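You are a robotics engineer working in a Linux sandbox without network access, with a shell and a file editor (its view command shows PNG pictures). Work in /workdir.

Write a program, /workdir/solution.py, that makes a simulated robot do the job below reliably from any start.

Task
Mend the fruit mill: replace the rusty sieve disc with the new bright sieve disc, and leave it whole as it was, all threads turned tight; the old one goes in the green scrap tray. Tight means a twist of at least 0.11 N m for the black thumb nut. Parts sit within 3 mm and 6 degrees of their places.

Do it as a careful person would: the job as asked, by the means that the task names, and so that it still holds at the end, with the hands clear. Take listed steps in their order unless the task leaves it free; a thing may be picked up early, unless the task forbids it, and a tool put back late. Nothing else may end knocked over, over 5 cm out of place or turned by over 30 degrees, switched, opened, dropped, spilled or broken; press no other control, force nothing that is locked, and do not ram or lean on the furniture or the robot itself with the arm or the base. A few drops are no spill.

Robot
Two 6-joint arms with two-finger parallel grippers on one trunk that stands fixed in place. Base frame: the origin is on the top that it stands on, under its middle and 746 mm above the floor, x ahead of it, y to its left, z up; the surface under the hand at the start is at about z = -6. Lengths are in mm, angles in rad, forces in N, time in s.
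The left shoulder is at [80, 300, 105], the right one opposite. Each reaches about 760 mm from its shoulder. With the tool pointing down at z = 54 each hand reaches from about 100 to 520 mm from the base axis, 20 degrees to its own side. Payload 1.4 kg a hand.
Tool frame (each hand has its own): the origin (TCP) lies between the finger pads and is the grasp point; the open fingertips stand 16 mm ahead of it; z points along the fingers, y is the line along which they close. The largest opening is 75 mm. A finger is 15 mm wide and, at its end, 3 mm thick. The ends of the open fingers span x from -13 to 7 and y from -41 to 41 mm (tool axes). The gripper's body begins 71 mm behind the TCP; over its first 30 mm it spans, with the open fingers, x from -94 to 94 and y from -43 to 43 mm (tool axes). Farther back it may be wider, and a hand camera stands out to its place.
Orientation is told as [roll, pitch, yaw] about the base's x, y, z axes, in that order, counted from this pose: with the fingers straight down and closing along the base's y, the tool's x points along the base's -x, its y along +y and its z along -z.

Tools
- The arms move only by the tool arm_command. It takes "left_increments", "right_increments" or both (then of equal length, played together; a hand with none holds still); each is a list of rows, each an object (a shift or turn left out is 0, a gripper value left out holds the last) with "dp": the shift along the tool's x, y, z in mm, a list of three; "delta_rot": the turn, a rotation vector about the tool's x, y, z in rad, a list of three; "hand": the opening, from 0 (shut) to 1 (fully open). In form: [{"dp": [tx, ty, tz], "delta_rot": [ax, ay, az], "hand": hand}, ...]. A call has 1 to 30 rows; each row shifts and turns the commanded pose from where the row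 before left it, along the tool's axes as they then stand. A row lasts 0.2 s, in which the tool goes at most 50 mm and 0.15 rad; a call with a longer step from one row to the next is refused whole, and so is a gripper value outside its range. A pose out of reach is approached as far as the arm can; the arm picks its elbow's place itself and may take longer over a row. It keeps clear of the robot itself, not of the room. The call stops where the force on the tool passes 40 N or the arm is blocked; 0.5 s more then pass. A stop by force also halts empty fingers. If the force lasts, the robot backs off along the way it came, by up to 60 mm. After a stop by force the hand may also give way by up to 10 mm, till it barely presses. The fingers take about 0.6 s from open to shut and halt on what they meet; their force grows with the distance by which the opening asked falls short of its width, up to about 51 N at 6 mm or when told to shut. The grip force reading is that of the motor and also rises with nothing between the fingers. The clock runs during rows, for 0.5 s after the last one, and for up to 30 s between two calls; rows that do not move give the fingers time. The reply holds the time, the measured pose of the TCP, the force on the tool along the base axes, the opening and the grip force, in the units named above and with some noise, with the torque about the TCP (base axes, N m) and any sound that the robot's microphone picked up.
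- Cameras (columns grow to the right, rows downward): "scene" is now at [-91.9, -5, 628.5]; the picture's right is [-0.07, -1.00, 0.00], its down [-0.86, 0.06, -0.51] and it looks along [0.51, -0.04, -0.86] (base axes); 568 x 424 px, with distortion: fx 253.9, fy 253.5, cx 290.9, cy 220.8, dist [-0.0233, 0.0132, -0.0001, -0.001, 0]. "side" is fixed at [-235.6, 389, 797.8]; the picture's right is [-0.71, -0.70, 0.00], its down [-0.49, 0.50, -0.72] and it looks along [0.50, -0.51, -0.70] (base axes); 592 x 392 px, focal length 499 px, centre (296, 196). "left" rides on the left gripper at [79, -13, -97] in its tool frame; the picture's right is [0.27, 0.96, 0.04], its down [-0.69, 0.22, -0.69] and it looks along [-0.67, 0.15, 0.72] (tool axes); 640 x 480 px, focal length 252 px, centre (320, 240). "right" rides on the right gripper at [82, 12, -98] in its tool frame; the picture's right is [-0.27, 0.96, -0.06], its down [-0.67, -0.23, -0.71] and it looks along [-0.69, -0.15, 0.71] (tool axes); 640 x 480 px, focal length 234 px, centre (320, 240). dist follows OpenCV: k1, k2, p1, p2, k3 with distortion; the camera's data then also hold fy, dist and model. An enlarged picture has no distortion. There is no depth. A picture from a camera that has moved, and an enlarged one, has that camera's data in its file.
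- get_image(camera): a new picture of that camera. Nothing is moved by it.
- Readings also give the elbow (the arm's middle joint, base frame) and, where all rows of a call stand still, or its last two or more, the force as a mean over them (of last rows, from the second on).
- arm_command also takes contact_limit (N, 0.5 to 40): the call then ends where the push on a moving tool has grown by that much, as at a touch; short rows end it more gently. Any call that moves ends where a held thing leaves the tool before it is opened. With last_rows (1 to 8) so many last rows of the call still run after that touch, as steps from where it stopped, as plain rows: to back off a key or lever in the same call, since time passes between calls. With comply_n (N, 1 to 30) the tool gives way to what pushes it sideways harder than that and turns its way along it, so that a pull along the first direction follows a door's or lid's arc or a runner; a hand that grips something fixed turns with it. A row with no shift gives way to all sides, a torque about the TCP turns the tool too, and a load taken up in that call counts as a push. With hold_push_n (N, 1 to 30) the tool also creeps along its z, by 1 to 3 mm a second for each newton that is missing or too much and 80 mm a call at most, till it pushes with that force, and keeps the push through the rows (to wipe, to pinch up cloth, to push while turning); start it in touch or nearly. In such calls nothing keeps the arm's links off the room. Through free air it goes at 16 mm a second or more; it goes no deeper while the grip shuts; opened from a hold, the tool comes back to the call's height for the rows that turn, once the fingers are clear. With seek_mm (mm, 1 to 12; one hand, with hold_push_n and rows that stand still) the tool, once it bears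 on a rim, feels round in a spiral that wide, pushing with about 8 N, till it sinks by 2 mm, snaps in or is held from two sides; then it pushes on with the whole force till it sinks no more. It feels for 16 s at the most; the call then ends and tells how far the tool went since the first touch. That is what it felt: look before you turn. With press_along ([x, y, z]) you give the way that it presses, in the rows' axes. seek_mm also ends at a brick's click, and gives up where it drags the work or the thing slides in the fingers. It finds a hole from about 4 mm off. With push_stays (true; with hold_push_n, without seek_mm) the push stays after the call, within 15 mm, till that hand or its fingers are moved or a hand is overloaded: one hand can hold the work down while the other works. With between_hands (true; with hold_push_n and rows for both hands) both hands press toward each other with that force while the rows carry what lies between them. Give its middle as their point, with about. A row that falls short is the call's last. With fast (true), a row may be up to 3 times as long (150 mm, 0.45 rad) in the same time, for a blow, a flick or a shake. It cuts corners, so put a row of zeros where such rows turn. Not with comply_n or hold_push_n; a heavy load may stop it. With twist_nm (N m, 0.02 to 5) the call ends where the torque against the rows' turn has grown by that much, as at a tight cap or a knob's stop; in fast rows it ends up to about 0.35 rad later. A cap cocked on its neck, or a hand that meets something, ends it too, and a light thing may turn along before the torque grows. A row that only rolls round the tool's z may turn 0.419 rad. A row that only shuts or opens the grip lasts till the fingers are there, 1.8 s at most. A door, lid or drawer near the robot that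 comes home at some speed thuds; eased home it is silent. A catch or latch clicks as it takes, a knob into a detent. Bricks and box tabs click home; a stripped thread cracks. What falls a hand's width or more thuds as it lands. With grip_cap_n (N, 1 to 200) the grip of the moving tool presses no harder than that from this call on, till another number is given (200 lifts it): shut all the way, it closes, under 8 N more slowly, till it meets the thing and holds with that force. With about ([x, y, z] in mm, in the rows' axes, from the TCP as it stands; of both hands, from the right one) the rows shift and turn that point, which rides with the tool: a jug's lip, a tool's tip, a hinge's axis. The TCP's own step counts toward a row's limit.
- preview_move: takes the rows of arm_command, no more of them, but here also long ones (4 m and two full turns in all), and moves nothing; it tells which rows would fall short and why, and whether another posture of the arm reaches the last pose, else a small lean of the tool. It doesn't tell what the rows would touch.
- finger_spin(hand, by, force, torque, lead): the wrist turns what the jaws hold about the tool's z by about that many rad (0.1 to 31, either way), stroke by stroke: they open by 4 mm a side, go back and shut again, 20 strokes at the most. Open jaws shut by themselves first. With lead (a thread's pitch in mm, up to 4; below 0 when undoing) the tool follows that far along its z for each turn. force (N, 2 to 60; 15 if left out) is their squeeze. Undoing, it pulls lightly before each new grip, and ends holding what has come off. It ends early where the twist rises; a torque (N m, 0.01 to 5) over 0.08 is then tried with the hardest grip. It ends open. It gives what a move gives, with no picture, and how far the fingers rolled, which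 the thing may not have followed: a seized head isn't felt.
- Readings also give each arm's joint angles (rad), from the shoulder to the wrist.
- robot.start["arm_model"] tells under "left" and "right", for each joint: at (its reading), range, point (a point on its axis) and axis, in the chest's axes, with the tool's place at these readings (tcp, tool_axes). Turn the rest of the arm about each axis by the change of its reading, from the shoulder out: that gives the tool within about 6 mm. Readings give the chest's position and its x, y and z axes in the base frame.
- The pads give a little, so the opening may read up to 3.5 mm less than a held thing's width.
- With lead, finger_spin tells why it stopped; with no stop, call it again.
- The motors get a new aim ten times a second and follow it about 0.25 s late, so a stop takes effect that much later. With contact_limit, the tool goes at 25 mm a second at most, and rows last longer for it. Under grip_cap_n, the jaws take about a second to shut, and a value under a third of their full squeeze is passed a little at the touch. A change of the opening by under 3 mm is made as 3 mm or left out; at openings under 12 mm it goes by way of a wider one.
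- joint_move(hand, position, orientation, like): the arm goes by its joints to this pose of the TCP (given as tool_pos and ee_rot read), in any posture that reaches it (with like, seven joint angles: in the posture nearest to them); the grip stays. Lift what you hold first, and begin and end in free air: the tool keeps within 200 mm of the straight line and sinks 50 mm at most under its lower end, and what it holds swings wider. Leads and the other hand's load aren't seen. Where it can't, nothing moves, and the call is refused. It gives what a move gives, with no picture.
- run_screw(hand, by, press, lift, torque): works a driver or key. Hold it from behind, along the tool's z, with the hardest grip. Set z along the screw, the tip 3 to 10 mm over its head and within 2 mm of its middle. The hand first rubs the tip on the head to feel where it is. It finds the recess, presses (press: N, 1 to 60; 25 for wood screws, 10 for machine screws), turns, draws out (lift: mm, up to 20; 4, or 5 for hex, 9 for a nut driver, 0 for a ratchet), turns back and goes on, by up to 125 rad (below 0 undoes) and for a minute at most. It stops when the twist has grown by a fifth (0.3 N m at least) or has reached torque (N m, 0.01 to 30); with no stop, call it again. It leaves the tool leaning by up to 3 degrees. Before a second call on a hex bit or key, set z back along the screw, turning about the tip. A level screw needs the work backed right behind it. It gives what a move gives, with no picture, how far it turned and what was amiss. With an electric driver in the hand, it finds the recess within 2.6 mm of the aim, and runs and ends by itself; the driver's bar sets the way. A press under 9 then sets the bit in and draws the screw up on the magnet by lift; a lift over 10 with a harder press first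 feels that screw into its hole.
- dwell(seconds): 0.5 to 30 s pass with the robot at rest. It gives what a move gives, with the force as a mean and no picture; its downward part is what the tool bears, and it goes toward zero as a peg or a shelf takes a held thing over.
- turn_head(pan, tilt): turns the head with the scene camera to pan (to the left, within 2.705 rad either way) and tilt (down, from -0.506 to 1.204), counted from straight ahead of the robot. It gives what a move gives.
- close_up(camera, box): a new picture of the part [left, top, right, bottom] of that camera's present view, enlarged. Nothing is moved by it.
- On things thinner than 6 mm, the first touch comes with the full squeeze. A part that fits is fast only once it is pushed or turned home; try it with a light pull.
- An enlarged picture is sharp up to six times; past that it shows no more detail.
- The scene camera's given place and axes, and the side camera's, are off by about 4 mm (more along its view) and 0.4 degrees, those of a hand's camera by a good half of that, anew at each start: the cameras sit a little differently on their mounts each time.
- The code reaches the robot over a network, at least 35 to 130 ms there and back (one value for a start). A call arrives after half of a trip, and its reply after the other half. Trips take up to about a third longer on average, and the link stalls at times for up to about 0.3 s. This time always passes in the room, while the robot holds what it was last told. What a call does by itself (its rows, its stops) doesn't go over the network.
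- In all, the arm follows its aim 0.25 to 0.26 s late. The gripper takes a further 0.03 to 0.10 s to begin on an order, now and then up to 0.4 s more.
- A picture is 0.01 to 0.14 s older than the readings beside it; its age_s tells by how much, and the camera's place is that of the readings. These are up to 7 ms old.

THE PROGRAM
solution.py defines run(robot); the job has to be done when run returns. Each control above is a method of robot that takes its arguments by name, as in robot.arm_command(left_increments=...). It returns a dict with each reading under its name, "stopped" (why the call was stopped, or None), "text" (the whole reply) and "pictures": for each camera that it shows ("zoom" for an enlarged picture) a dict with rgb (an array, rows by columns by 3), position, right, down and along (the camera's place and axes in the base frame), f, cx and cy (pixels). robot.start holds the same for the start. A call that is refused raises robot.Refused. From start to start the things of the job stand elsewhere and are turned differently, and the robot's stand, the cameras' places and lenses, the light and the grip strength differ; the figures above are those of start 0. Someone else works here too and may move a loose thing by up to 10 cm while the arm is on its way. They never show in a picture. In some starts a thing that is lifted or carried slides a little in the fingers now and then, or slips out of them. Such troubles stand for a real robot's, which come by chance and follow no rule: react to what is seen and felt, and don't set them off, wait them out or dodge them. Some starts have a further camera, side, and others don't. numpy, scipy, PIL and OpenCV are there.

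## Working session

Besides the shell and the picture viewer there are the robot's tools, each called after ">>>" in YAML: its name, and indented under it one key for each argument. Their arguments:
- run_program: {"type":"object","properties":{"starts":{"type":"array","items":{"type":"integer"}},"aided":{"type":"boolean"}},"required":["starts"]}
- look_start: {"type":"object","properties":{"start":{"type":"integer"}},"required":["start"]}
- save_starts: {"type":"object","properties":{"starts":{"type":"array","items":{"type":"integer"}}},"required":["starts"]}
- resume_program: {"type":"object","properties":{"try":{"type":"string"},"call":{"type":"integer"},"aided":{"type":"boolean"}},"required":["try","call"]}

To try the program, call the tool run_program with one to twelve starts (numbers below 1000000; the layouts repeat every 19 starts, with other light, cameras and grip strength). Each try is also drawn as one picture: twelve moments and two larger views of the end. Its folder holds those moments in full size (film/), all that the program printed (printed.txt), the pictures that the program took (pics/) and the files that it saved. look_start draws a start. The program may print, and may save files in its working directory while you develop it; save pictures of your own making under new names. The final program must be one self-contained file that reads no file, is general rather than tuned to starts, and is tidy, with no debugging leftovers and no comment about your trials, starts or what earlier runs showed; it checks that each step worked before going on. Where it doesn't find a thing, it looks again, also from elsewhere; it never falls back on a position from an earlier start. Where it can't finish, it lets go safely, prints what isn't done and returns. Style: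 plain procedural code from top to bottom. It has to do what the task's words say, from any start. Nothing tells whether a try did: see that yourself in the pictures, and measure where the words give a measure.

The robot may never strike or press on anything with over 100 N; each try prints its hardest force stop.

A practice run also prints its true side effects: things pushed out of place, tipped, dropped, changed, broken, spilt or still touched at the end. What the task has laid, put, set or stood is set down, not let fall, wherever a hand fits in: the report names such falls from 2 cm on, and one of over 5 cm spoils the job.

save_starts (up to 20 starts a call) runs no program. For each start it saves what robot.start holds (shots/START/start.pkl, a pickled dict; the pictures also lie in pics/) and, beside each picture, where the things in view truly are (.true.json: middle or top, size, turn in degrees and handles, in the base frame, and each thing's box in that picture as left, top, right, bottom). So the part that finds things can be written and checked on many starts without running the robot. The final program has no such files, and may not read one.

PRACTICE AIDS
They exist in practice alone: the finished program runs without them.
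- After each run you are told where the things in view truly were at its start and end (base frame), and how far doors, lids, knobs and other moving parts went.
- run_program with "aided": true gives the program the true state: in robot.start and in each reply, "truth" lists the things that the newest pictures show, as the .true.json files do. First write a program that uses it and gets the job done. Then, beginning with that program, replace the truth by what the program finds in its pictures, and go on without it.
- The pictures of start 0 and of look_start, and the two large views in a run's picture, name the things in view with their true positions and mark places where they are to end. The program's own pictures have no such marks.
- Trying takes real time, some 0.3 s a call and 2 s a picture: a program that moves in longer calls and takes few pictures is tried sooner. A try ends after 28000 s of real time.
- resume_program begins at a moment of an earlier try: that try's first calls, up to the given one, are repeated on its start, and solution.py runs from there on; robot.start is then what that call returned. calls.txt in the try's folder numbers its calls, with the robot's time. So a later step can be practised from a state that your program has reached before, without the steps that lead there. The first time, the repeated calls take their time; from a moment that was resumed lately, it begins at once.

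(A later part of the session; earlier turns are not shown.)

```bash
cd /workdir; ls runs | tail -20; wc -l dev/*.py; cat dev/c1.py
```

```text
015_start1
015_start6
016_start0
016_start1
016_start2
016_start3
016_start4
016_start6
016_start7
016_start8
017_start0
017_start6
018_start11
018_start7
019_start0
019_start2
019_start3
019_start4
019_start6
019_start8
   286 dev/c1.py
   218 dev/c2.py
   414 dev/c3.py
   303 dev/c4.py
   135 dev/c5.py
    83 dev/dbg.py
    20 dev/e1.py
    23 dev/e10.py
     1 dev/e11.py
    21 dev/e12.py
    12 dev/e2.py
    21 dev/e3.py
    24 dev/e4.py
    35 dev/e5.py
    33 dev/e6.py
    27 dev/e7.py
    43 dev/e8.py
    44 dev/e9.py
     4 dev/ed.py
     3 dev/env.py
    20 dev/f1.py
    39 dev/f2.py
    16 dev/f3.py
    27 dev/f4.py
    21 dev/f5.py
    16 dev/g1.py
    38 dev/g2.py
    54 dev/kin.py
    65 dev/lib0.py
    14 dev/mo.py
    13 dev/mont.py
    24 dev/steps.py
    18 dev/t1.py
    14 dev/t10.py
    23 dev/t11.py
    18 dev/t12.py
     5 dev/t13.py
    17 dev/t14.py
     9 dev/t15.py
    14 dev/t2.py
     5 dev/t3.py
    16 dev/t4.py
    17 dev/t5.py
    15 dev/t6.py
    23 dev/t7.py
    38 dev/t8.py
    16 dev/t9.py
    11 dev/tab.py
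    79 dev/v0.py
    15 dev/vs.py
  2450 total
import cv2
import numpy as np
from scipy.ndimage import gaussian_filter1d
from scipy.optimize import least_squares
from scipy.spatial.transform import Rotation

UP = np.array([0.0, 0.0, 1.0])
TOOL_DOWN = np.diag([-1.0, 1.0, -1.0])
JOINTS = [0, 1, 3, 4, 5, 6]
OPENING = 75.0
PINCH = np.array([0.0, 0.0, 11.6])
TABLE_DEPTH = 6.0
CLEAR = 190.0
STIFFNESS = np.array([80.0, 80.0, 80.0, 10.0, 10.0, 10.0])
FRICTION_LAG = np.array([7.0, 17.0, 15.0, 13.0, 10.0, 12.0]) * 1e-3
SHAKE = FRICTION_LAG * [1, 1, -1, 1, 1, 1]
SAG = np.array([0.0, -4.0, -3.0, 0.0, 0.0, 0.0]) * 1e-3

RIM_HEIGHT, RIM_INNER, RIM_OUTER = 103.0, 90.8, 93.9


class Trouble(Exception):
    """A step did not work."""


# ---------------------------------------------------------------- geometry

def turn(vector):
    """Rotation matrix of a rotation vector."""
    return cv2.Rodrigues(np.asarray(vector, float))[0]


def turn_vector(matrix):
    return Rotation.from_matrix(matrix).as_rotvec()


def squared(matrix):
    """The rotation nearest to a matrix of rounded figures."""
    u, _, v = np.linalg.svd(matrix)
    return u @ v


def wrap(angle):
    return (angle + np.pi) % (2 * np.pi) - np.pi


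def heading(vector):
    return np.arctan2(vector[1], vector[0])


def level(angle):
    return np.array([np.cos(angle), np.sin(angle), 0.0])


def apart(a, b):
    """Horizontal distance."""
    return np.hypot(a[0] - b[0], a[1] - b[1])


def aimed(yaw, lean):
    """Tool axes with the jaws level, the camera facing yaw and the fingers leaning that way."""
    return turn(UP * yaw) @ turn([0, -lean, 0]) @ TOOL_DOWN


def aim_of(axes):
    """The yaw and lean of tool axes."""
    yaw = wrap(heading(axes[:, 1]) - np.pi / 2)
    return yaw, np.arcsin(axes[:, 2] @ level(yaw))


# ---------------------------------------------------------------- arm model

def make_arm(robot, name, mill):
    start = robot.start
    model = start["arm_model"][name]
    chest = np.array(start["chest position"])
    axes = np.array(model["axis"])[JOINTS]
    arm = dict(robot=robot, name=name, mill=mill, holds=None,
               at=np.array(model["at"])[JOINTS], limits=np.array(model["range"])[JOINTS],
               points=np.array(model["point"])[JOINTS] + chest, axes=axes / np.linalg.norm(axes, axis=1)[:, None],
               tcp=np.array(model["tcp"]) + chest, tool=squared(np.array(model["tool_axes"]).T),
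               offsets=np.zeros(6), shift=np.zeros(3), origin=UP * TABLE_DEPTH, bias=SAG, command=None)
    arm["base"] = arm["points"][0] * [1, 1, 0]
    arm["q"] = arm["at"].copy()
    picture = start["pictures"][name]
    arm["eye"] = arm["tool"].T @ (picture["position"] - arm["tcp"])
    arm["eye_axes"] = arm["tool"].T @ camera_axes(picture)
    view = make_view(picture)
    arm["lens"] = {key: view[key] for key in ("f", "centre", "size")}
    note_readings(arm, start)
    return arm


def chain(arm, q):
    """Nominal TCP, tool axes and Jacobian at the joint angles q."""
    axes, origin = np.eye(3), np.zeros(3)
    pivots, spins = [], []
    for point, axis, angle in zip(arm["points"], arm["axes"], q - arm["at"]):
        pivots.append(axes @ point + origin)
        spins.append(axes @ axis)
        axes = axes @ turn(axis * angle)
        origin = pivots[-1] - axes @ point
    tcp = axes @ arm["tcp"] + origin
    spins = np.array(spins)
    return tcp, axes @ arm["tool"], np.vstack([np.cross(spins, tcp - np.array(pivots)).T, spins.T])


def chain_angles(arm, position, axes, q):
    """Joint angles near q that give the nominal pose, or None."""
    weights = np.array([1, 1, 1, 200, 200, 200.0])
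    for _ in range(40):
        tcp, tool, jacobian = chain(arm, q)
        error = np.r_[position - tcp, turn_vector(axes @ tool.T)] * weights
        if np.abs(error).max() < 0.01:
            return q
        jacobian = jacobian * weights[:, None]
        step = np.linalg.solve(jacobian.T @ jacobian + 25 * np.eye(6), jacobian.T @ error)
        q = q + step * min(1.0, 0.4 / np.abs(step).max())
    return None


def tool_pose(arm, q=None):
    """Where the fingers truly are at these joint readings."""
    tcp, axes, _ = chain(arm, (arm["q"] if q is None else q) + arm["offsets"])
    return arm["origin"] + tcp + axes @ PINCH, axes


def angles_for(arm, position, axes, near=None, margin=0.03):
    """Joint readings that truly put the fingers at this pose, or None if it is out of reach."""
    if near is None:
        near = arm["at"].copy()
        near[0] += arm["axes"][0][2] * heading(position - arm["base"])
    q = chain_angles(arm, position - arm["origin"] - axes @ PINCH, axes, near + arm["offsets"])
    if q is None:
        return None
    q = q - arm["offsets"]
    inside = np.all(q > arm["limits"][:, 0] + margin) and np.all(q < arm["limits"][:, 1] - margin)
    return q if inside else None


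def note_readings(arm, reply):
    name = arm["name"]
    axes = Rotation.from_euler("xyz", reply[name + "_ee_rot"]).as_matrix() @ TOOL_DOWN
    coarse = np.array(reply[name + "_joint angles"])[JOINTS]
    fine = chain_angles(arm, np.array(reply[name + "_tool_pos"]), axes, coarse)
    arm["q"] = coarse if fine is None else fine
    arm["width"] = reply[name + "_gripper_width"]
    arm["reply"] = reply


# ---------------------------------------------------------------- pictures

def camera_axes(picture):
    return squared(np.array([picture["right"], picture["down"], picture["along"]]).T)


def make_view(picture, arm=None):
    """A picture with its pinhole camera; a hand camera is placed by the arm's calibration."""
    view = dict(rgb=picture["rgb"], f=picture["f"], centre=np.array([picture["cx"], picture["cy"]]),
                size=np.array(picture["rgb"].shape[1::-1], float),
                position=picture["position"] + UP * TABLE_DEPTH, axes=camera_axes(picture),
                hidden=np.zeros(picture["rgb"].shape[:2], np.uint8))
    if "dist" in picture:
        lens = np.array([[picture["f"], 0, picture["cx"] - 0.5], [0, picture["fy"], picture["cy"] - 0.5], [0, 0, 1]])
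        pinhole = lens.copy()
        pinhole[1, 1] = picture["f"]
        view["rgb"] = cv2.undistort(picture["rgb"], lens, np.array(picture["dist"]), None, pinhole)
    view["image"] = cv2.GaussianBlur(view["rgb"].astype(np.float32), (0, 0), 0.8)
    if arm is not None:
        axes = view["axes"] @ arm["eye_axes"].T
        q = chain_angles(arm, picture["position"] - axes @ arm["eye"], axes, arm["q"])
        view["q"] = arm["q"] if q is None else q
        view["position"], view["axes"] = eye_pose(arm, view["q"])
    return view


def eye_pose(arm, q):
    tcp, axes, _ = chain(arm, q + arm["offsets"])
    return arm["origin"] + tcp + axes @ (arm["eye"] + arm["shift"]), axes @ arm["eye_axes"]


def project(view, points):
    local = (points - view["position"]) @ view["axes"]
    return view["centre"] + view["f"] * local[..., :2] / np.maximum(local[..., 2:], 1.0)


def sight_line(view, pixels):
    flat = (np.asarray(pixels, float) - view["centre"]) / view["f"]
    lines = np.concatenate([flat, np.ones(flat.shape[:-1] + (1,))], -1) @ view["axes"].T
    return lines / np.linalg.norm(lines, axis=-1, keepdims=True)


def sample(image, pixels):
    maps = (pixels - 0.5).astype(np.float32)
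    return cv2.remap(image, maps, None, cv2.INTER_LINEAR, borderMode=cv2.BORDER_REPLICATE)


def hide(view, points):
    """Leave out of account the part of a picture that the hull of these points covers."""
    hull = cv2.convexHull(np.clip(project(view, points), -5000, 5000).astype(np.int32))
    cv2.fillConvexPoly(view["hidden"], hull, 1)
    cv2.polylines(view["hidden"], [hull], True, 1, 5)


def in_picture(view, pixels):
    inside = np.all((pixels > 3) & (pixels < view["size"] - 3), -1)
    cells = (pixels * inside[..., None]).astype(int)
    return inside & (view["hidden"][cells[..., 1], cells[..., 0]] == 0)


# An outline is an array of rows [point, tangent, polarity]. Polarity is +1 where the picture gets
# brighter to the right of the tangent (outward, for a ring seen from above), -1 darker, 0 unknown.

def ring(radius, height, polarity=0, count=120):
    angles = np.arange(count) * 2 * np.pi / count
    cos, sin, one = np.cos(angles), np.sin(angles), np.ones(count)
    return np.c_[radius * cos, radius * sin, height * one, -sin, cos, 0 * one, polarity * one]


def polyline(corners, polarity=0, spacing=2.0):
    rows = []
    for a, b in zip(np.array(corners[:-1], float), np.array(corners[1:], float)):
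        length = np.linalg.norm(b - a)
        count = max(2, int(round(length / spacing)))
        rows += [np.r_[a + (b - a) * (k + 0.5) / count, (b - a) / length, polarity] for k in range(count)]
    return np.array(rows)


def flanks(eye, radius, low, high, polarity=0, x=0.0):
    """The two side lines of an upright cylinder as seen from the eye."""
    middle = np.array([x, 0.0, 0.0])
    toward, spread = heading(eye - middle), np.arccos(min(radius / apart(eye, middle), 1.0))
    a, b = (middle + radius * level(toward + side * spread) for side in (1, -1))
    return np.vstack([polyline([a + UP * low, a + UP * high], polarity, 1.5),
                      polyline([b + UP * high, b + UP * low], polarity, 1.5)])


def drawn(view, outline, position, axes):
    """Pixels of an outline at a pose, and its normals in the picture."""
    points = outline[:, :3] @ axes.T + position
    pixels = project(view, points)
    along = project(view, points + 0.1 * outline[:, 3:6] @ axes.T) - pixels
    along /= np.maximum(np.linalg.norm(along, axis=1, keepdims=True), 1e-9)
    return pixels, np.c_[-along[:, 1], along[:, 0]]


def find_edges(view, outline, position, axes, reach):
    """The best edge within reach pixels of each outline point: pixel, normal and whether there is one."""
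    pixels, normals = drawn(view, outline, position, axes)
    steps = np.arange(-reach - 1, reach + 1.01, 0.5)
    across = pixels[:, None] + normals[:, None] * steps[None, :, None]
    along = np.c_[normals[:, 1], -normals[:, 0]][:, None]
    profile = sum(sample(view["image"], across + k * along) for k in (-2, -1, 0, 1, 2)) / 5
    slope = profile[:, 2:] - profile[:, :-2]
    polarity = outline[:, 6:]
    strength = np.where(polarity == 0, np.linalg.norm(slope, axis=2), np.maximum(polarity * slope.sum(2) / 1.7, 0))
    steps = steps[1:-1]
    best = np.argmax((strength * np.exp(-0.5 * (steps / reach) ** 2))[:, 1:-1], 1) + 1
    before, peak, after = (strength[np.arange(len(best)), best + k] for k in (-1, 0, 1))
    offset = steps[best] + 0.25 * np.clip((before - after) / np.minimum(before - 2 * peak + after, -1e-6), -1, 1)
    found = in_picture(view, pixels) & (peak > 2.5) & (peak >= before) & (peak >= after)
    return pixels + normals * offset[:, None], normals, found


def fit_outline(view, outline, position, axes, reaches, slack):
    """Move an outline onto the edges in a view. slack is how far each of the pose's six figures
    (mm and rad, in the thing's own axes) may be off. Gives the pose and the number of matched points."""
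    slack = np.array(slack, float)
    change = np.zeros(6)

    def posed(x):
        return position + axes @ (x[:3] * slack[:3]), axes @ turn(x[3:] * slack[3:])

    def misses(x):
        at, turned = posed(x)
        return ((project(view, outline[:, :3] @ turned.T + at) - edges) * normals).sum(1)[found]

    for reach in reaches:
        edges, normals, found = find_edges(view, outline, *posed(change), reach)
        for _ in range(6):
            miss = misses(change)
            slopes = np.array([misses(change + 1e-3 * unit) - miss for unit in np.eye(6)]).T * 1e3
            weights = 1 / ((reach / 5) ** 2 + miss ** 2)
            normal = slopes.T @ (slopes * weights[:, None]) + 4 * np.eye(6)
            change = change - np.linalg.solve(normal, slopes.T @ (weights * miss) + 4 * change)
    return (*posed(change), np.sum(np.abs(misses(change)) < 0.4 * reaches[-1]))
```

```bash
cd /workdir; cat dev/c2.py
```

```text
# ---------------------------------------------------------------- motion

def jump(arm, q):
    """A move by the joints, after which it is known exactly where the command stands."""
    position, axes, _ = chain(arm, q)
    angles = Rotation.from_matrix(axes @ TOOL_DOWN).as_euler("xyz")
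    note_readings(arm, arm["robot"].joint_move(hand=arm["name"], position=position.tolist(), orientation=angles.tolist(),
                                               like=np.insert(q, 2, 0.0).tolist()))
    arm["command"] = q.copy()


def pin_command(arm):
    """Do away with the drift that many increments leave in the command."""
    try:
        jump(arm, arm["command"])
    except arm["robot"].Refused as refusal:
        say('PIN REFUSED', refusal)


def play(arm, commands, width=None, **options):
    """Run the arm through commanded joint angles; width is the opening asked from the first row on."""
    rows, last = [], arm["command"]
    position, axes, _ = chain(arm, last)
    for command in commands:
        command = np.clip(command, arm["limits"][:, 0] + 0.002, arm["limits"][:, 1] - 0.002)
        goal, goal_axes, _ = chain(arm, command)
        parts = int(max(np.linalg.norm(goal - position) / 40, np.linalg.norm(turn_vector(axes.T @ goal_axes)) / 0.145)) + 1
        for k in range(1, parts + 1):
            to, to_axes, _ = chain(arm, last + (command - last) * k / parts)
            rows.append({"dp": (axes.T @ (to - position)).tolist(), "delta_rot": turn_vector(axes.T @ to_axes).tolist()})
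            position, axes = to, to_axes
        last = command
    if width is not None:
        rows[0]["hand"] = float(np.clip(width / OPENING, 0, 1))
    for first in range(0, len(rows), 30):
        reply = arm["robot"].arm_command(**{arm["name"] + "_increments": rows[first:first + 30]}, **options)
        note_readings(arm, reply)
        if reply["stopped"] or "out of reach" in reply["text"]:
            say('STOP', reply["stopped"], [l for l in reply["text"].split('\n') if ':' not in l[:24] or 'reach' in l], state(arm))
            arm["command"] = arm["q"].copy()
            pin_command(arm)
            raise Trouble(f"the {arm['name']} arm was stopped: {reply['stopped'] or 'out of reach'}")
    arm["command"] = last


def joint_path(arm, poses):
    path, q = [], arm["q"]
    for position, axes in poses:
        q = angles_for(arm, position, axes, q, margin=-0.03)
        if q is None:
            raise Trouble(f"the {arm['name']} hand cannot reach {np.round(position)}")
        path.append(q)
    return path


def spring_wind(arm, q, force):
    """How far the command must lead the joints for the fingers to exert this force."""
    return chain(arm, q)[2][:3].T @ np.asarray(force, float) / 1000 / STIFFNESS


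def follow(arm, poses, force=(0, 0, 0), shake=0.0, **options):
    """Pass through true poses, one a row, leading each joint by its friction or shaking it loose."""
    path = joint_path(arm, poses)
    commands = []
    for k, (before, q) in enumerate(zip([arm["q"]] + path, path)):
        if shake:
            lead = shake * SHAKE * (-1) ** k
        else:
            lead = 0.85 * FRICTION_LAG * np.clip((q - before) / 0.001, -1, 1)
        commands.append(q + arm["bias"] + lead + spring_wind(arm, q, force))
    play(arm, commands + [commands[-1] - lead * (2 if shake else 0), commands[-1] - lead], **options)


def glide(arm, position, axes, step=10.0, **options):
    """Go in a straight line, step mm a row at most, slowing down at the end."""
    here, here_axes = tool_pose(arm)
    swing = turn_vector(axes @ here_axes.T)
    count = int(max(np.linalg.norm(position - here) / step, np.linalg.norm(swing) / 0.1)) + 1
    parts = np.r_[np.arange(1, count), count - np.array([0.5, 0.15, 0] if step > 5 else [0])] / count
    follow(arm, [(here + (position - here) * s, turn(swing * s) @ here_axes) for s in parts], **options)


def pivot(arm, middle, angle, climb=0.0, step=0.125, **options):
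    """Turn the hand about the upright through middle, step rad a row."""
    here, axes = tool_pose(arm)
    count = int(abs(angle) / step) + 1
    swings = [(s, turn(UP * angle * s)) for s in np.arange(1, count + 1) / count]
    follow(arm, [(middle + swing @ (here - middle) + UP * climb * s, swing @ axes) for s, swing in swings], **options)


def settle(arm, position, axes, tolerance=1.0, tries=3):
    """Come to rest at a pose in free air by shaking the joints ever more gently, and learn how far they sag.
    The shoulder sticks too hard for that, so the elbow and the wrist make up for where it has stopped."""
    q = joint_path(arm, [(position, axes)])[0]
    tip = arm["holds"]["held"][0] if arm["holds"] else np.zeros(3)
    jacobian = chain(arm, q + arm["offsets"])[2]
    shifts = jacobian[:3] + np.cross(jacobian[3:].T, axes @ (PINCH + tip)).T
    idle = np.r_[0, 1, np.linalg.lstsq(shifts[:, 2:4], -shifts[:, 1], rcond=None)[0], 0, 0]
    for _ in range(tries):
        rest = q + idle * np.clip(arm["q"][1] - q[1], -0.014, 0.014) + arm["bias"]
        play(arm, [rest + SHAKE * size * (-1) ** k for k, size in enumerate(np.linspace(2.2, 0.8, 12))] + [rest])
        short = q - arm["q"] + idle * (arm["q"][1] - q[1])
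        arm["bias"] = np.clip(arm["bias"] + short * np.clip(np.abs(short) / 0.012, 0.4, 0.8), SAG - 0.012, SAG + 0.012)
        here, here_axes = tool_pose(arm)
        miss = here + here_axes @ tip - position - axes @ tip
        if np.hypot(miss[0], miss[1]) < tolerance and abs(miss[2]) < 1 + tolerance:
            break
    say('   settled', _, miss, np.round(arm['bias'] * 1000), round((arm["q"][1] - q[1]) * 1000))


def grip(arm, width, cap=200):
    """Set the opening, or shut with at most cap newtons."""
    play(arm, [arm["command"]], width=width, grip_cap_n=cap)


def relax(arm):
    """Take back whatever push the arm exerts."""
    play(arm, [arm["q"] + arm["bias"]])


def travel(arm, position, axes, **options):
    """Swing by the joints to a pose; both ends must be clear above the work."""
    q = angles_for(arm, position, axes, margin=0.0)
    if q is None:
        raise Trouble(f"the {arm['name']} hand cannot reach {np.round(position)}")
    start = arm["command"]
    count = int(np.abs(q - start).max() / 0.09) + 2
    eased = 0.5 - 0.5 * np.cos(np.pi * np.arange(1, count + 1) / count)
    arm["bias"] = SAG
    play(arm, [start + (q + SAG - start) * s for s in eased], **options)


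# ---------------------------------------------------------------- choosing postures

def facing(arm, position):
    return heading(position - arm["base"])


def gap_to_mill(mill, points):
    """Horizontal distance from the bowl and its handle."""
    away = (points - mill["position"])[..., :2]
    way = level(mill["handle"])[:2]
    beside = away - np.clip(away @ way, 0, 170)[..., None] * way
    return np.minimum(np.linalg.norm(away, axis=-1) - 105, np.linalg.norm(beside, axis=-1) - 15)


def hand_fits(arm, position, axes):
    """Whether the hand can take this pose without meeting the robot or the mill."""
    mill = arm["mill"]
    eye = position + axes @ (arm["eye"] - PINCH)
    if eye[2] < 210 and (apart(eye, arm["base"]) < 140 or apart(position, arm["base"]) < 155):
        return False
    beside_mill = position[2] < 150 and apart(position, mill["position"]) > 60
    for part, radius in ((eye, 25), (position + axes @ [-15, 0, -85], 60), (position + axes @ [-60, 0, -85], 60)):
        if np.hypot(part[0], part[1]) < 35 + radius or (beside_mill and gap_to_mill(mill, part) < radius):
            return False
    return angles_for(arm, position, axes, margin=0.06) is not None


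def find_stance(arm, positions, leans, yaw=None):
    """The yaw nearest to the given one and the least lean with which the hand fits at all these places, or None."""
    ahead = facing(arm, positions[0])
    wished = 0.0 if yaw is None else wrap(yaw - ahead)
    choices = [(wished + swing, lean) for swing in 0.2 * np.arange(-16, 17) if abs(wished + swing) < 2.0
               for lean in np.arange(leans[0], leans[-1] + 0.001, 0.04)]
    for swing, lean in sorted(choices, key=lambda choice: abs(choice[0] - wished) + 2 * choice[1]):
        if all(hand_fits(arm, position, aimed(ahead + swing, lean)) for position in positions):
            return ahead + swing, lean
    return None


def stance(arm, positions, leans, yaw=None):
    found = find_stance(arm, positions, leans, yaw)
    if found is None:
        raise Trouble(f"the {arm['name']} hand cannot reach {np.round(positions[0])}")
    return found


def clear_height(arm):
    """How high the fingers must be to pass over the mill with what they hold."""
    thing = arm["holds"]
    return CLEAR + (max(0, thing["held"][0][2] + thing["below"] - 32) if thing else 0)


def pose_above(arm, position, yaw=None, lean=0.15):
    top = position * [1, 1, 0] + UP * clear_height(arm)
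    return top, aimed(*stance(arm, [top], (lean, max(lean, 1.0)), yaw))


def rise(arm):
    """Go straight up, clear of everything."""
    position, axes = tool_pose(arm)
    if position[2] < clear_height(arm) - 12:
        glide(arm, *pose_above(arm, position, *aim_of(axes)), step=18)


def go_above(arm, position, yaw=None, lean=0.15, **options):
    rise(arm)
    travel(arm, *pose_above(arm, position, yaw, lean), **options)
    pin_command(arm)


def overlook(arm, place, **options):
    """Stand so that the hand's camera sees the table around a place."""
    distance = np.clip(apart(place, arm["base"]) - 80, 140, 400)
    go_above(arm, arm["base"] + level(facing(arm, place)) * distance, **options)


def resting_pose(arm):
    bearing = 0.9 * np.sign(arm["base"][1])
    return arm["base"] + level(bearing) * 220 + UP * 210, aimed(bearing, 0.3)


def park(arm):
    rise(arm)
    travel(arm, *resting_pose(arm))
```

```bash
cd /workdir; cat dev/c3.py
```

```text
# ---------------------------------------------------------------- recognising the parts

POST_TOP = 126.0
HOLE_RINGS = np.array([18.0, 26.0, 34.0, 42.0, 50.0])
NUT_RADIUS, NUT_HEIGHT, NUT_COLLAR = 14.15, 14.0, 4.0
PADDLE = np.array([[-14.2, -12.6, -1.4], [-50.2, -20.2, -9.0], [-52.2, 20.3, 9.3], [-12.9, 12.3, 9.3]])
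KNOB = np.array([66.3, 0.0, 70.0])
BENCH = np.array([300.0, 0.0, 0.0])
LEVEL = np.eye(3)


def flattened(view, position, axes, span, step):
    """The picture laid on a plane: a grid of points, their log colours, and which of them are in view."""
    line = np.arange(-span, span + step / 2, step)
    points = position + line[None, :, None] * axes[:, 0] + line[:, None, None] * axes[:, 1]
    pixels = project(view, points)
    ahead = (points - view["position"]) @ view["axes"][:, 2] > 20
    return points, np.log(sample(view["image"], pixels) + 10), in_picture(view, pixels) & ahead


def radii(span, step):
    line = np.arange(-span, span + step / 2, step)
    return np.hypot(line[None, :], line[:, None])


def filtered(image, pattern):
    return cv2.filter2D(image.astype(np.float32), -1, pattern.astype(np.float32), borderType=cv2.BORDER_CONSTANT)


def best_point(points, scores):
    return points.reshape(-1, 3)[scores.argmax()]


def spot_mill(view, near, span):
    """Roughly where a picture shows the bowl's rim: how well, and the mill's foot point."""
    points, colours, visible = flattened(view, near + UP * RIM_HEIGHT, LEVEL, span + 100, 2.0)
    slopes = np.array(np.gradient(cv2.GaussianBlur(colours.mean(2), (0, 0), 1.2)))
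    slopes *= visible / (np.hypot(*slopes) + 0.02)
    radius = radii(100, 2.0)
    band = np.abs(radius - RIM_INNER + 2) < 3
    scores = sum(filtered(slope, band * way / band.sum()) for slope, way in zip(slopes, np.gradient(radius, 2.0)))
    return scores.max(), best_point(points, scores) - UP * RIM_HEIGHT


def likely_poses(view, outline, position, span):
    """Poses at which a level outline lies on strong edges, from a search over its bearing and distance."""
    shade = cv2.GaussianBlur(np.log(view["image"].mean(2) + 15), (0, 0), 2.5)
    slopes = np.dstack([cv2.Sobel(shade, cv2.CV_32F, 1, 0), cv2.Sobel(shade, cv2.CV_32F, 0, 1)]) * 12
    angles = np.arange(-span, span + 1e-6, 4.0 / view["f"])
    grid = np.stack(np.meshgrid(angles, angles, [0]), -1).reshape(-1, 3)
    swings = Rotation.from_rotvec(grid @ view["axes"].T).as_matrix()
    found = []
    for farther in np.linspace(-0.65 * span, 0.65 * span, 7):
        at = (position - view["position"]) * (1 + farther)
        normals = drawn(view, outline, at + view["position"], LEVEL)[1]
        points = np.einsum("kij,nj->kni", swings, outline[:, :3] + at) + view["position"]
        scores = np.clip((sample(slopes, project(view, points)) * normals).sum(2), -1, 3).mean(1)
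        best = scores.argmax()
        found.append((scores[best], swings[best] @ at + view["position"], swings[best]))
    return [entry[1:] for entry in sorted(found, key=lambda entry: -entry[0])[:4]]


def fit_rim(view, middle, span, tilt):
    """The middle and axes of the bowl's rim, or None. span and tilt are how far the camera's aim may be off."""
    inner, outer = ring(RIM_INNER, 0, 1), ring(RIM_OUTER, 0)
    slack = [20, 20, 20, tilt, tilt, 0]
    fits = []
    for position, axes in [(middle, LEVEL)] + likely_poses(view, inner, middle, span):
        position, axes, _ = fit_outline(view, inner, position, axes if tilt > span / 2 else LEVEL, (12, 8, 6, 4), slack)
        fits.append(fit_outline(view, np.vstack([inner, outer]), position, axes, (3, 2), slack))
    position, axes, count = max(fits, key=lambda fit: fit[2])
    visible = in_picture(view, drawn(view, inner, position, axes)[0]).sum()
    view['n'] = count, visible
    return (position, axes) if count >= max(40, visible) else None


def colours_at(view, points):
    """The log colours of those of the points that are in view, and which these are."""
    pixels = project(view, points)
    return np.log(sample(view["image"], pixels[None])[0] + 10), in_picture(view, pixels)


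def red_bearing(views, middle, radius):
    """In which direction from a point something red stands at this distance."""
    circle = ring(radius, 0, count=360)[:, :3]
    votes = 0
    for view in views:
        colours, visible = colours_at(view, circle + middle)
        votes += np.clip(colours @ [1, -2, 1] - 0.2, 0, 0.2) * visible
    if votes.max() < 0.03:
        raise Trouble("the mill's red grips are not to be seen")
    return heading(circle[gaussian_filter1d(votes, 8, mode="wrap").argmax()])


def dark_spots(view, position, axes, span, step, rusty):
    """The grid on a plane, where it shows holes in rusty or in bright metal, and the exact pixels of these."""
    points, colours, visible = flattened(view, position, axes, span, step)
    shade = cv2.GaussianBlur(colours[..., 0], (0, 0), 1.3 / step) * (1.3 / step) ** 2 / 4
    xx, xy, yy = (cv2.Sobel(shade, cv2.CV_32F, 2 - k, k) for k in range(3))
    depth = (xx + yy) / 2 - np.hypot((xx - yy) / 2, xy)
    window = np.ones((2 * int(2.5 / step) + 1,) * 2, np.uint8)
    spots = (depth == cv2.dilate(depth, window)) & (depth > 0.025) & (depth > 0.2 * (xx + yy)) & visible
    spots &= (cv2.GaussianBlur(colours[..., 0] - colours[..., 1], (0, 0), 3 / step) > 0.25) == rusty
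    weights = np.maximum(depth, 0).astype(float) ** 2 + 1e-9
    middles = cv2.blur(points * weights[..., None], window.shape)[spots] / cv2.blur(weights, window.shape)[spots, None]
    return points, spots, project(view, middles)


def fit_holes(view, pixels, position, axes):
    """The pose of a disc's plate that puts these pixels on its rings of holes, and how many lie there."""
    lines = sight_line(view, pixels)

    def posed(x):
        return position + x[:3], axes @ turn([x[3] / 100, x[4] / 100, 0])

    def misses(x):
        at, turned = posed(x)
        eye, rays = (view["position"] - at) @ turned, lines @ turned
        radius = np.linalg.norm(eye - rays * eye[2] / rays[:, 2:], axis=1)
        return np.r_[radius - HOLE_RINGS[np.abs(radius[:, None] - HOLE_RINGS).argmin(1)], x / 50]

    x = np.zeros(5)
    for scale in (1.5, 0.4):
        x = least_squares(misses, x, loss="cauchy", f_scale=scale, max_nfev=20).x
    return (*posed(x), np.sum(np.abs(misses(x)[:-5]) < 0.4))


def fit_disc(view, disc, span):
    """The pose of a sieve disc's plate near where it is thought to be, or None."""
    radius = radii(54, 1.0)
    pattern = np.cos(2 * np.pi * (radius - HOLE_RINGS[0]) / 8) * (np.abs(radius - 34) < 20)
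    axes = disc["axes"]
    for higher in (0, -5, 5, -10, 10):
        points, spots, pixels = dark_spots(view, disc["position"] + axes[:, 2] * higher, axes, span + 55, 1.0, disc["rusty"])
        votes = filtered(spots, pattern)
        view['n'] = votes.max(),
        if votes.max() >= 12:
            pose = fit_holes(view, pixels, best_point(points, votes), axes)[:2]
            pixels = dark_spots(view, *pose, 53, 0.5, disc["rusty"])[2]
            *pose, count = fit_holes(view, pixels, *pose)
            view['n'] = count, len(pixels), higher
            if count >= max(35, 0.65 * len(pixels)):
                return pose
    return None


def fit_best(view, outline, starts, slack, share):
    """The best fit of an outline from several starting poses, if this share of it is matched."""
    pixel = np.linalg.norm(starts[0][0] - view["position"]) / view["f"]
    reaches = [max(2, round(size / pixel)) for size in (3.0, 2.0, 1.2, 0.6)]
    position, axes, count = max((fit_outline(view, outline, *start, reaches, slack) for start in starts), key=lambda fit: fit[2])
    visible = in_picture(view, drawn(view, outline, position, axes)[0]).sum()
    view['n'] = count, visible, len(outline); view['fit'] = outline, position, axes
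    return (position, axes) if count >= share * max(visible, 0.4 * len(outline)) else None


def fit_nut(view, nut, span):
    """The pose of the thumb nut's lower face near where it is thought to be, or None."""
    position, axes = nut["position"], nut["axes"]
    if span > 10:
        points, colours, visible = flattened(view, position + UP * NUT_HEIGHT / 2, LEVEL, span + 30, 1.5)
        radius = radii(30, 1.5)
        core, halo = (radius < 12).astype(np.uint8), (np.abs(radius - 27) < 1.5).astype(np.uint8)
        shade = colours[..., 0]
        scores = cv2.erode(np.where(visible, shade, 5.0), halo) - cv2.dilate(np.where(visible, shade, 9.0), core)
        scores = np.where(scores > 0.2, scores - filtered(shade, (radius < 20) / (radius < 20).sum()), -99)
        if scores.max() == -99:
            view['n'] = 'no blob'
            return None
        position = best_point(points, scores) - UP * NUT_HEIGHT / 2
    eye = (view["position"] - position) @ axes
    top, bottom = ring(NUT_RADIUS, NUT_HEIGHT, 1, 60), ring(NUT_RADIUS, NUT_COLLAR, 1, 60)
    near = top[:, :2] @ eye[:2] > NUT_RADIUS ** 2
    outline = np.vstack([top[~near], bottom[near], flanks(eye, NUT_RADIUS, 5, 13, 1), ring(4.25, NUT_HEIGHT, 0, 20)])
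    starts = [(position + axes[:, 2] * higher, axes) for higher in (0, -3, 3, -6)]
    return fit_best(view, outline, starts, [3, 3, 3] + [0.03 if nut["held"] else 0.005] * 2 + [0], 0.5)


def fit_crank(view, crank, span):
    """The pose of the lower end of the crank's sleeve, with x toward the knob, or None."""
    position, axes = crank["position"], crank["axes"]
    eye = (view["position"] - position) @ axes
    outline = np.vstack([polyline(PADDLE), polyline(PADDLE * [-1, -1, 1], spacing=4),
                         polyline([[20, 6, 46], [55, 6, 46]], spacing=3), polyline([[20, -6, 46], [55, -6, 46]], spacing=3),
                         flanks(eye, 10.8, 58, 76, x=KNOB[0]), flanks(eye, 10, 12, 40),
                         ring(10, 62.5, 0, 30), ring(4.5, 62.5, 1, 14)])
    starts = [(position + axes[:, 2] * higher, axes @ turn(UP * yaw))
              for higher in np.arange(3, -span - 1, -3) for yaw in (0, -0.12, 0.12, -0.24, 0.24)]
    return fit_best(view, outline, starts, [3, 3, 3, 0.05, 0.05, 0.1], 0.45)


def table_colour(view):
    _, colours, visible = flattened(view, BENCH, LEVEL, 320, 8.0)
    shade = colours.mean(2)
    rough = cv2.morphologyEx(shade, cv2.MORPH_GRADIENT, np.ones((5, 5), np.uint8))
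    even = visible & (rough <= np.percentile(rough[visible], 35))
    return np.median(colours[even & (shade >= np.percentile(shade[even], 35))], 0)


def is_green(colours, view):
    return (colours - table_colour(view)) @ [-1, 1, 0] > 0.14


def spot_tray(view):
    """How much of the green tray a view shows, and the middle of its floor."""
    points, colours, visible = flattened(view, BENCH + UP * 14, LEVEL, 640, 4.0)
    like_table = np.abs((colours - table_colour(view)).mean(2)) < 0.35
    pattern = np.clip((110 - radii(112, 4.0)) / 35, 0, 1)
    scores = filtered(visible * np.where(is_green(colours, view), 1.0, -1.0 * like_table), pattern / pattern.sum())
    say('tray', scores.max(), best_point(points, scores))
    return scores.max(), best_point(points, scores) - UP * 10


def bare_table(view, mill):
    """A grid on the table, and how far each of its points is from the mill and from all else that the view shows."""
    points, colours, visible = flattened(view, BENCH, LEVEL, 680, 4.0)
    colours = cv2.GaussianBlur(colours - table_colour(view), (0, 0), 1.0)
    shade = colours.mean(2)
    plain = visible & (np.ptp(colours, axis=2) < 0.09) & (np.abs(shade + 0.12) < 0.33) & (np.hypot(*np.gradient(shade)) < 0.022)
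    for height in (RIM_HEIGHT / 2, RIM_HEIGHT):
        plain |= gap_to_mill(mill, points + (view["position"] - points) * height / view["position"][2]) < 12
    bare = cv2.morphologyEx(plain.astype(np.uint8), cv2.MORPH_OPEN, (radii(36, 4.0) < 37).astype(np.uint8))
    return points, np.minimum(cv2.distanceTransform(bare, cv2.DIST_L2, 5) * 4.0, gap_to_mill(mill, points))


# ---------------------------------------------------------------- looking

FINGER = np.array([[8.0, 7.1, -22], [7.95, 2.5, 3.8], [7.2, 0, 4.3], [-3.45, 0, 4.2], [-20.0, 0, -15]])
FINGER_ROOT = np.array([[8, 0, -83], [8, 22, -83], [-70, 0, -60], [-70, 45, -60], [-80, 45, -83]])
HAND_BODY = np.array([[x, y, z] for x in (-94, 8) for y in (-46, 46) for z in (-80, -130)])


def around(position, radius, heights=(0,)):
    return np.vstack([ring(radius, height, count=16)[:, :3] + position for height in heights])


def fixed_view(robot, camera):
    return make_view(robot.get_image(camera=camera)["pictures"][camera])


def close_view(arm, points):
    """A picture from the hand, enlarged to the given points."""
    position, axes = eye_pose(arm, arm["q"])
    size = arm["lens"]["size"]
    pixels = np.clip(project(dict(arm["lens"], position=position, axes=axes), points), 0, size)
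    low, high = pixels.min(0), pixels.max(0)
    half = size / 2 * np.clip(((high - low + 16) / size).max(), 1 / 6, 1)
    middle = np.clip((low + high) / 2, half, size - half)
    box = np.round(np.r_[middle - half, middle + half]).astype(int)
    return make_view(arm["robot"].close_up(camera=arm["name"], box=box.tolist())["pictures"]["zoom"], arm)


def look(arm, points):
    """A close view in which the hand itself is left out of account."""
    view = close_view(arm, points)
    position, axes = tool_pose(arm, view["q"])
    finger = np.vstack([FINGER, FINGER_ROOT]) + [0, arm["width"] / 2, 0]
    for part in (finger, finger * [1, -1, 1], HAND_BODY):
        hide(view, part @ axes.T + position)
    return view


def look_past(arm, points):
    """A close view in which what the hand holds is left out of account too."""
    view = look(arm, points)
    thing = arm["holds"]
    if thing:
        position, axes = pose_in_hand(arm)
        hide(view, around(np.zeros(3), thing["radius"], (-thing["below"], 10)) @ axes.T + position)
    return view


def pose_in_hand(arm, q=None):
    position, axes = tool_pose(arm, q)
    offset, turned = arm["holds"]["held"]
    return position + axes @ offset, axes @ turned


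def note_hold(arm, thing, q=None):
    position, axes = tool_pose(arm, q)
    arm["holds"] = thing
    thing["held"] = (thing["position"] - position) @ axes, axes.T @ thing["axes"]


def sight(arm, thing, span):
    """Look for a thing within span of where it is thought to be, and note its pose if it is there."""
    held = arm["holds"] is thing
    if held:
        thing["position"], thing["axes"] = pose_in_hand(arm)
    view = look(arm, around(thing["position"], thing["radius"] + span, (-10, thing["height"])))
    seen = thing["fit"](view, thing, span)
    debug_sight(arm, thing, view, seen, span)
    if seen is None:
        return False
    thing["position"], thing["axes"] = seen
    if held:
        note_hold(arm, thing, view["q"])
    return True


def sight_mill(arm):
    """Note where the mill stands, as seen from the hand above it."""
    mill = arm["mill"]
    middle = mill["position"] + UP * RIM_HEIGHT
    view = look_past(arm, around(middle, 105))
    seen = fit_rim(view, middle, 0.05, 0.004)
    say('   mill', view['n'], seen and seen[0] - middle)
    if seen is None:
        score, foot = spot_mill(look_past(arm, around(middle, 220)), mill["position"], 120)
        if score > 0.3:
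            mill["position"] = foot
        raise Trouble("the mill is not where it was")
    mill["position"] = seen[0] - UP * RIM_HEIGHT


def lookouts(arm, first):
    """Places on the table that the arm can overlook, from the given one outward."""
    fan = [arm["base"] + level(bearing) * distance for distance, count in ((250, 5), (420, 7))
           for bearing in np.linspace(-1.3, 1.3, count)]
    return [first * [1, 1, 0]] + sorted(fan, key=lambda place: apart(place, first))


def seek(arm, thing):
    """Find a thing that lies on the table or on something flat."""
    last = thing["position"]
    for place in lookouts(arm, last):
        overlook(arm, place, width=OPENING)
        thing["position"], thing["axes"] = place + UP * (thing["below"] + 3), LEVEL
        if sight(arm, thing, 115):
            return
    thing["position"] = last
    raise Trouble(f"the {thing['name']} is not to be found")


def seek_tray(arm, tray):
    for place in lookouts(arm, tray["position"]):
        overlook(arm, place)
        share, middle = spot_tray(look_past(arm, around(place, 400)))
        if share > 0.8:
            tray["position"] = middle
            return
    raise Trouble("the scrap tray is not to be found")


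def lies_in_tray(arm, position):
    """Whether there is green all round a disc at this position."""
    view = look(arm, around(position, 400))
    colours, visible = colours_at(view, ring(63, -2)[:, :3] + position)
    say('  green round it', is_green(colours, view)[visible].mean(), visible.mean())
    return is_green(colours, view)[visible].sum() > 0.75 * visible.sum()


# ---------------------------------------------------------------- calibration

def find_fingers(arm):
    """Measure where the hand's camera sits, from where it sees the fingertips."""
    corners = FINGER + [0, arm["width"] / 2, 0]
    outline = np.vstack([polyline(corners, 1, 1.5), polyline(corners[::-1] * [1, -1, 1], 1, 1.5)])
    position, axes = tool_pose(arm)
    view = close_view(arm, np.vstack([outline[:, :3] - 6, outline[:, :3] + 6]) @ axes.T + position)
    position, axes = tool_pose(arm, view["q"])
    seen, _, count = fit_outline(view, outline, position, axes, (30, 20, 12, 8, 5, 3), [4, 4, 4, 0.002, 0.002, 0.002])
    say('fingers', (position - seen) @ axes, count / len(outline))
    if count < 0.6 * len(outline):
        return False
    arm["shift"] = arm["shift"] + (position - seen) @ axes
    return True


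def survey_mill(arm):
    """Views of the mill from several postures, each with the rim's middle and axis in the camera's axes."""
    foot = arm["mill"]["position"]
    yaw = facing(arm, foot)
    views = []
    for back, side, height, roll in [(70, 0, 200, 0), (10, 40, 190, 0.8), (0, 0, 180, 1.3), (0, 0, 230, 0),
                                     (0, 0, 180, 0), (10, -40, 190, -0.8), (0, 0, 180, -1.3)]:
        back += max(0, apart(foot, arm["base"]) - 380) * min(1, abs(roll))
        position = foot - level(yaw) * back + level(yaw + np.pi / 2) * side + UP * height
        found = find_stance(arm, [position], (0.15, 0.8), yaw + roll * (1 if back < 60 else 0.6))
        if found is None:
            continue
        travel(arm, position, aimed(*found))
        view = look(arm, around(foot + UP * RIM_HEIGHT, 115))
        seen = fit_rim(view, foot + UP * RIM_HEIGHT, 0.15, 0.1)
        say('survey', arm['name'], np.round([found[0] - yaw, found[1]], 2), view['n'])
        if seen is not None:
            view.update(rim=(seen[0] - view["position"]) @ view["axes"], upright=seen[1][:, 2] @ view["axes"])
            views.append(view)
    if len(views) < 3:
        raise Trouble("the mill is not to be found")
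    return views


def calibrate(arm, views):
    """Find the joint offsets and the place of the arm with which all views agree on the mill."""
    middle = arm["mill"]["position"] + UP * RIM_HEIGHT

    def misses(x):
        arm["offsets"], arm["origin"] = x[:6], x[6:] + UP * TABLE_DEPTH
        rows = [x[:6] / [0.01, 0.01, 0.01, 0.06, 0.04, 0.06], x[6:] / 12]
        for view in views:
            position, axes = eye_pose(arm, view["q"])
            rows += [position + axes @ view["rim"] - middle, (axes @ view["upright"])[:2] * 250]
        return np.concatenate(rows)

    x = least_squares(misses, np.zeros(9), loss="soft_l1", f_scale=2.0, x_scale="jac").x
    say('calibrated', np.degrees(x[:6]), x[6:], np.abs(misses(x)).mean().round(2), np.abs(misses(x)).max().round(2))
    if np.median(np.abs(misses(x))) > 1.5:
        misses(np.zeros(9))
        raise Trouble("the views of the mill disagree")
    for view in views:
        view["position"], view["axes"] = eye_pose(arm, view["q"])
```

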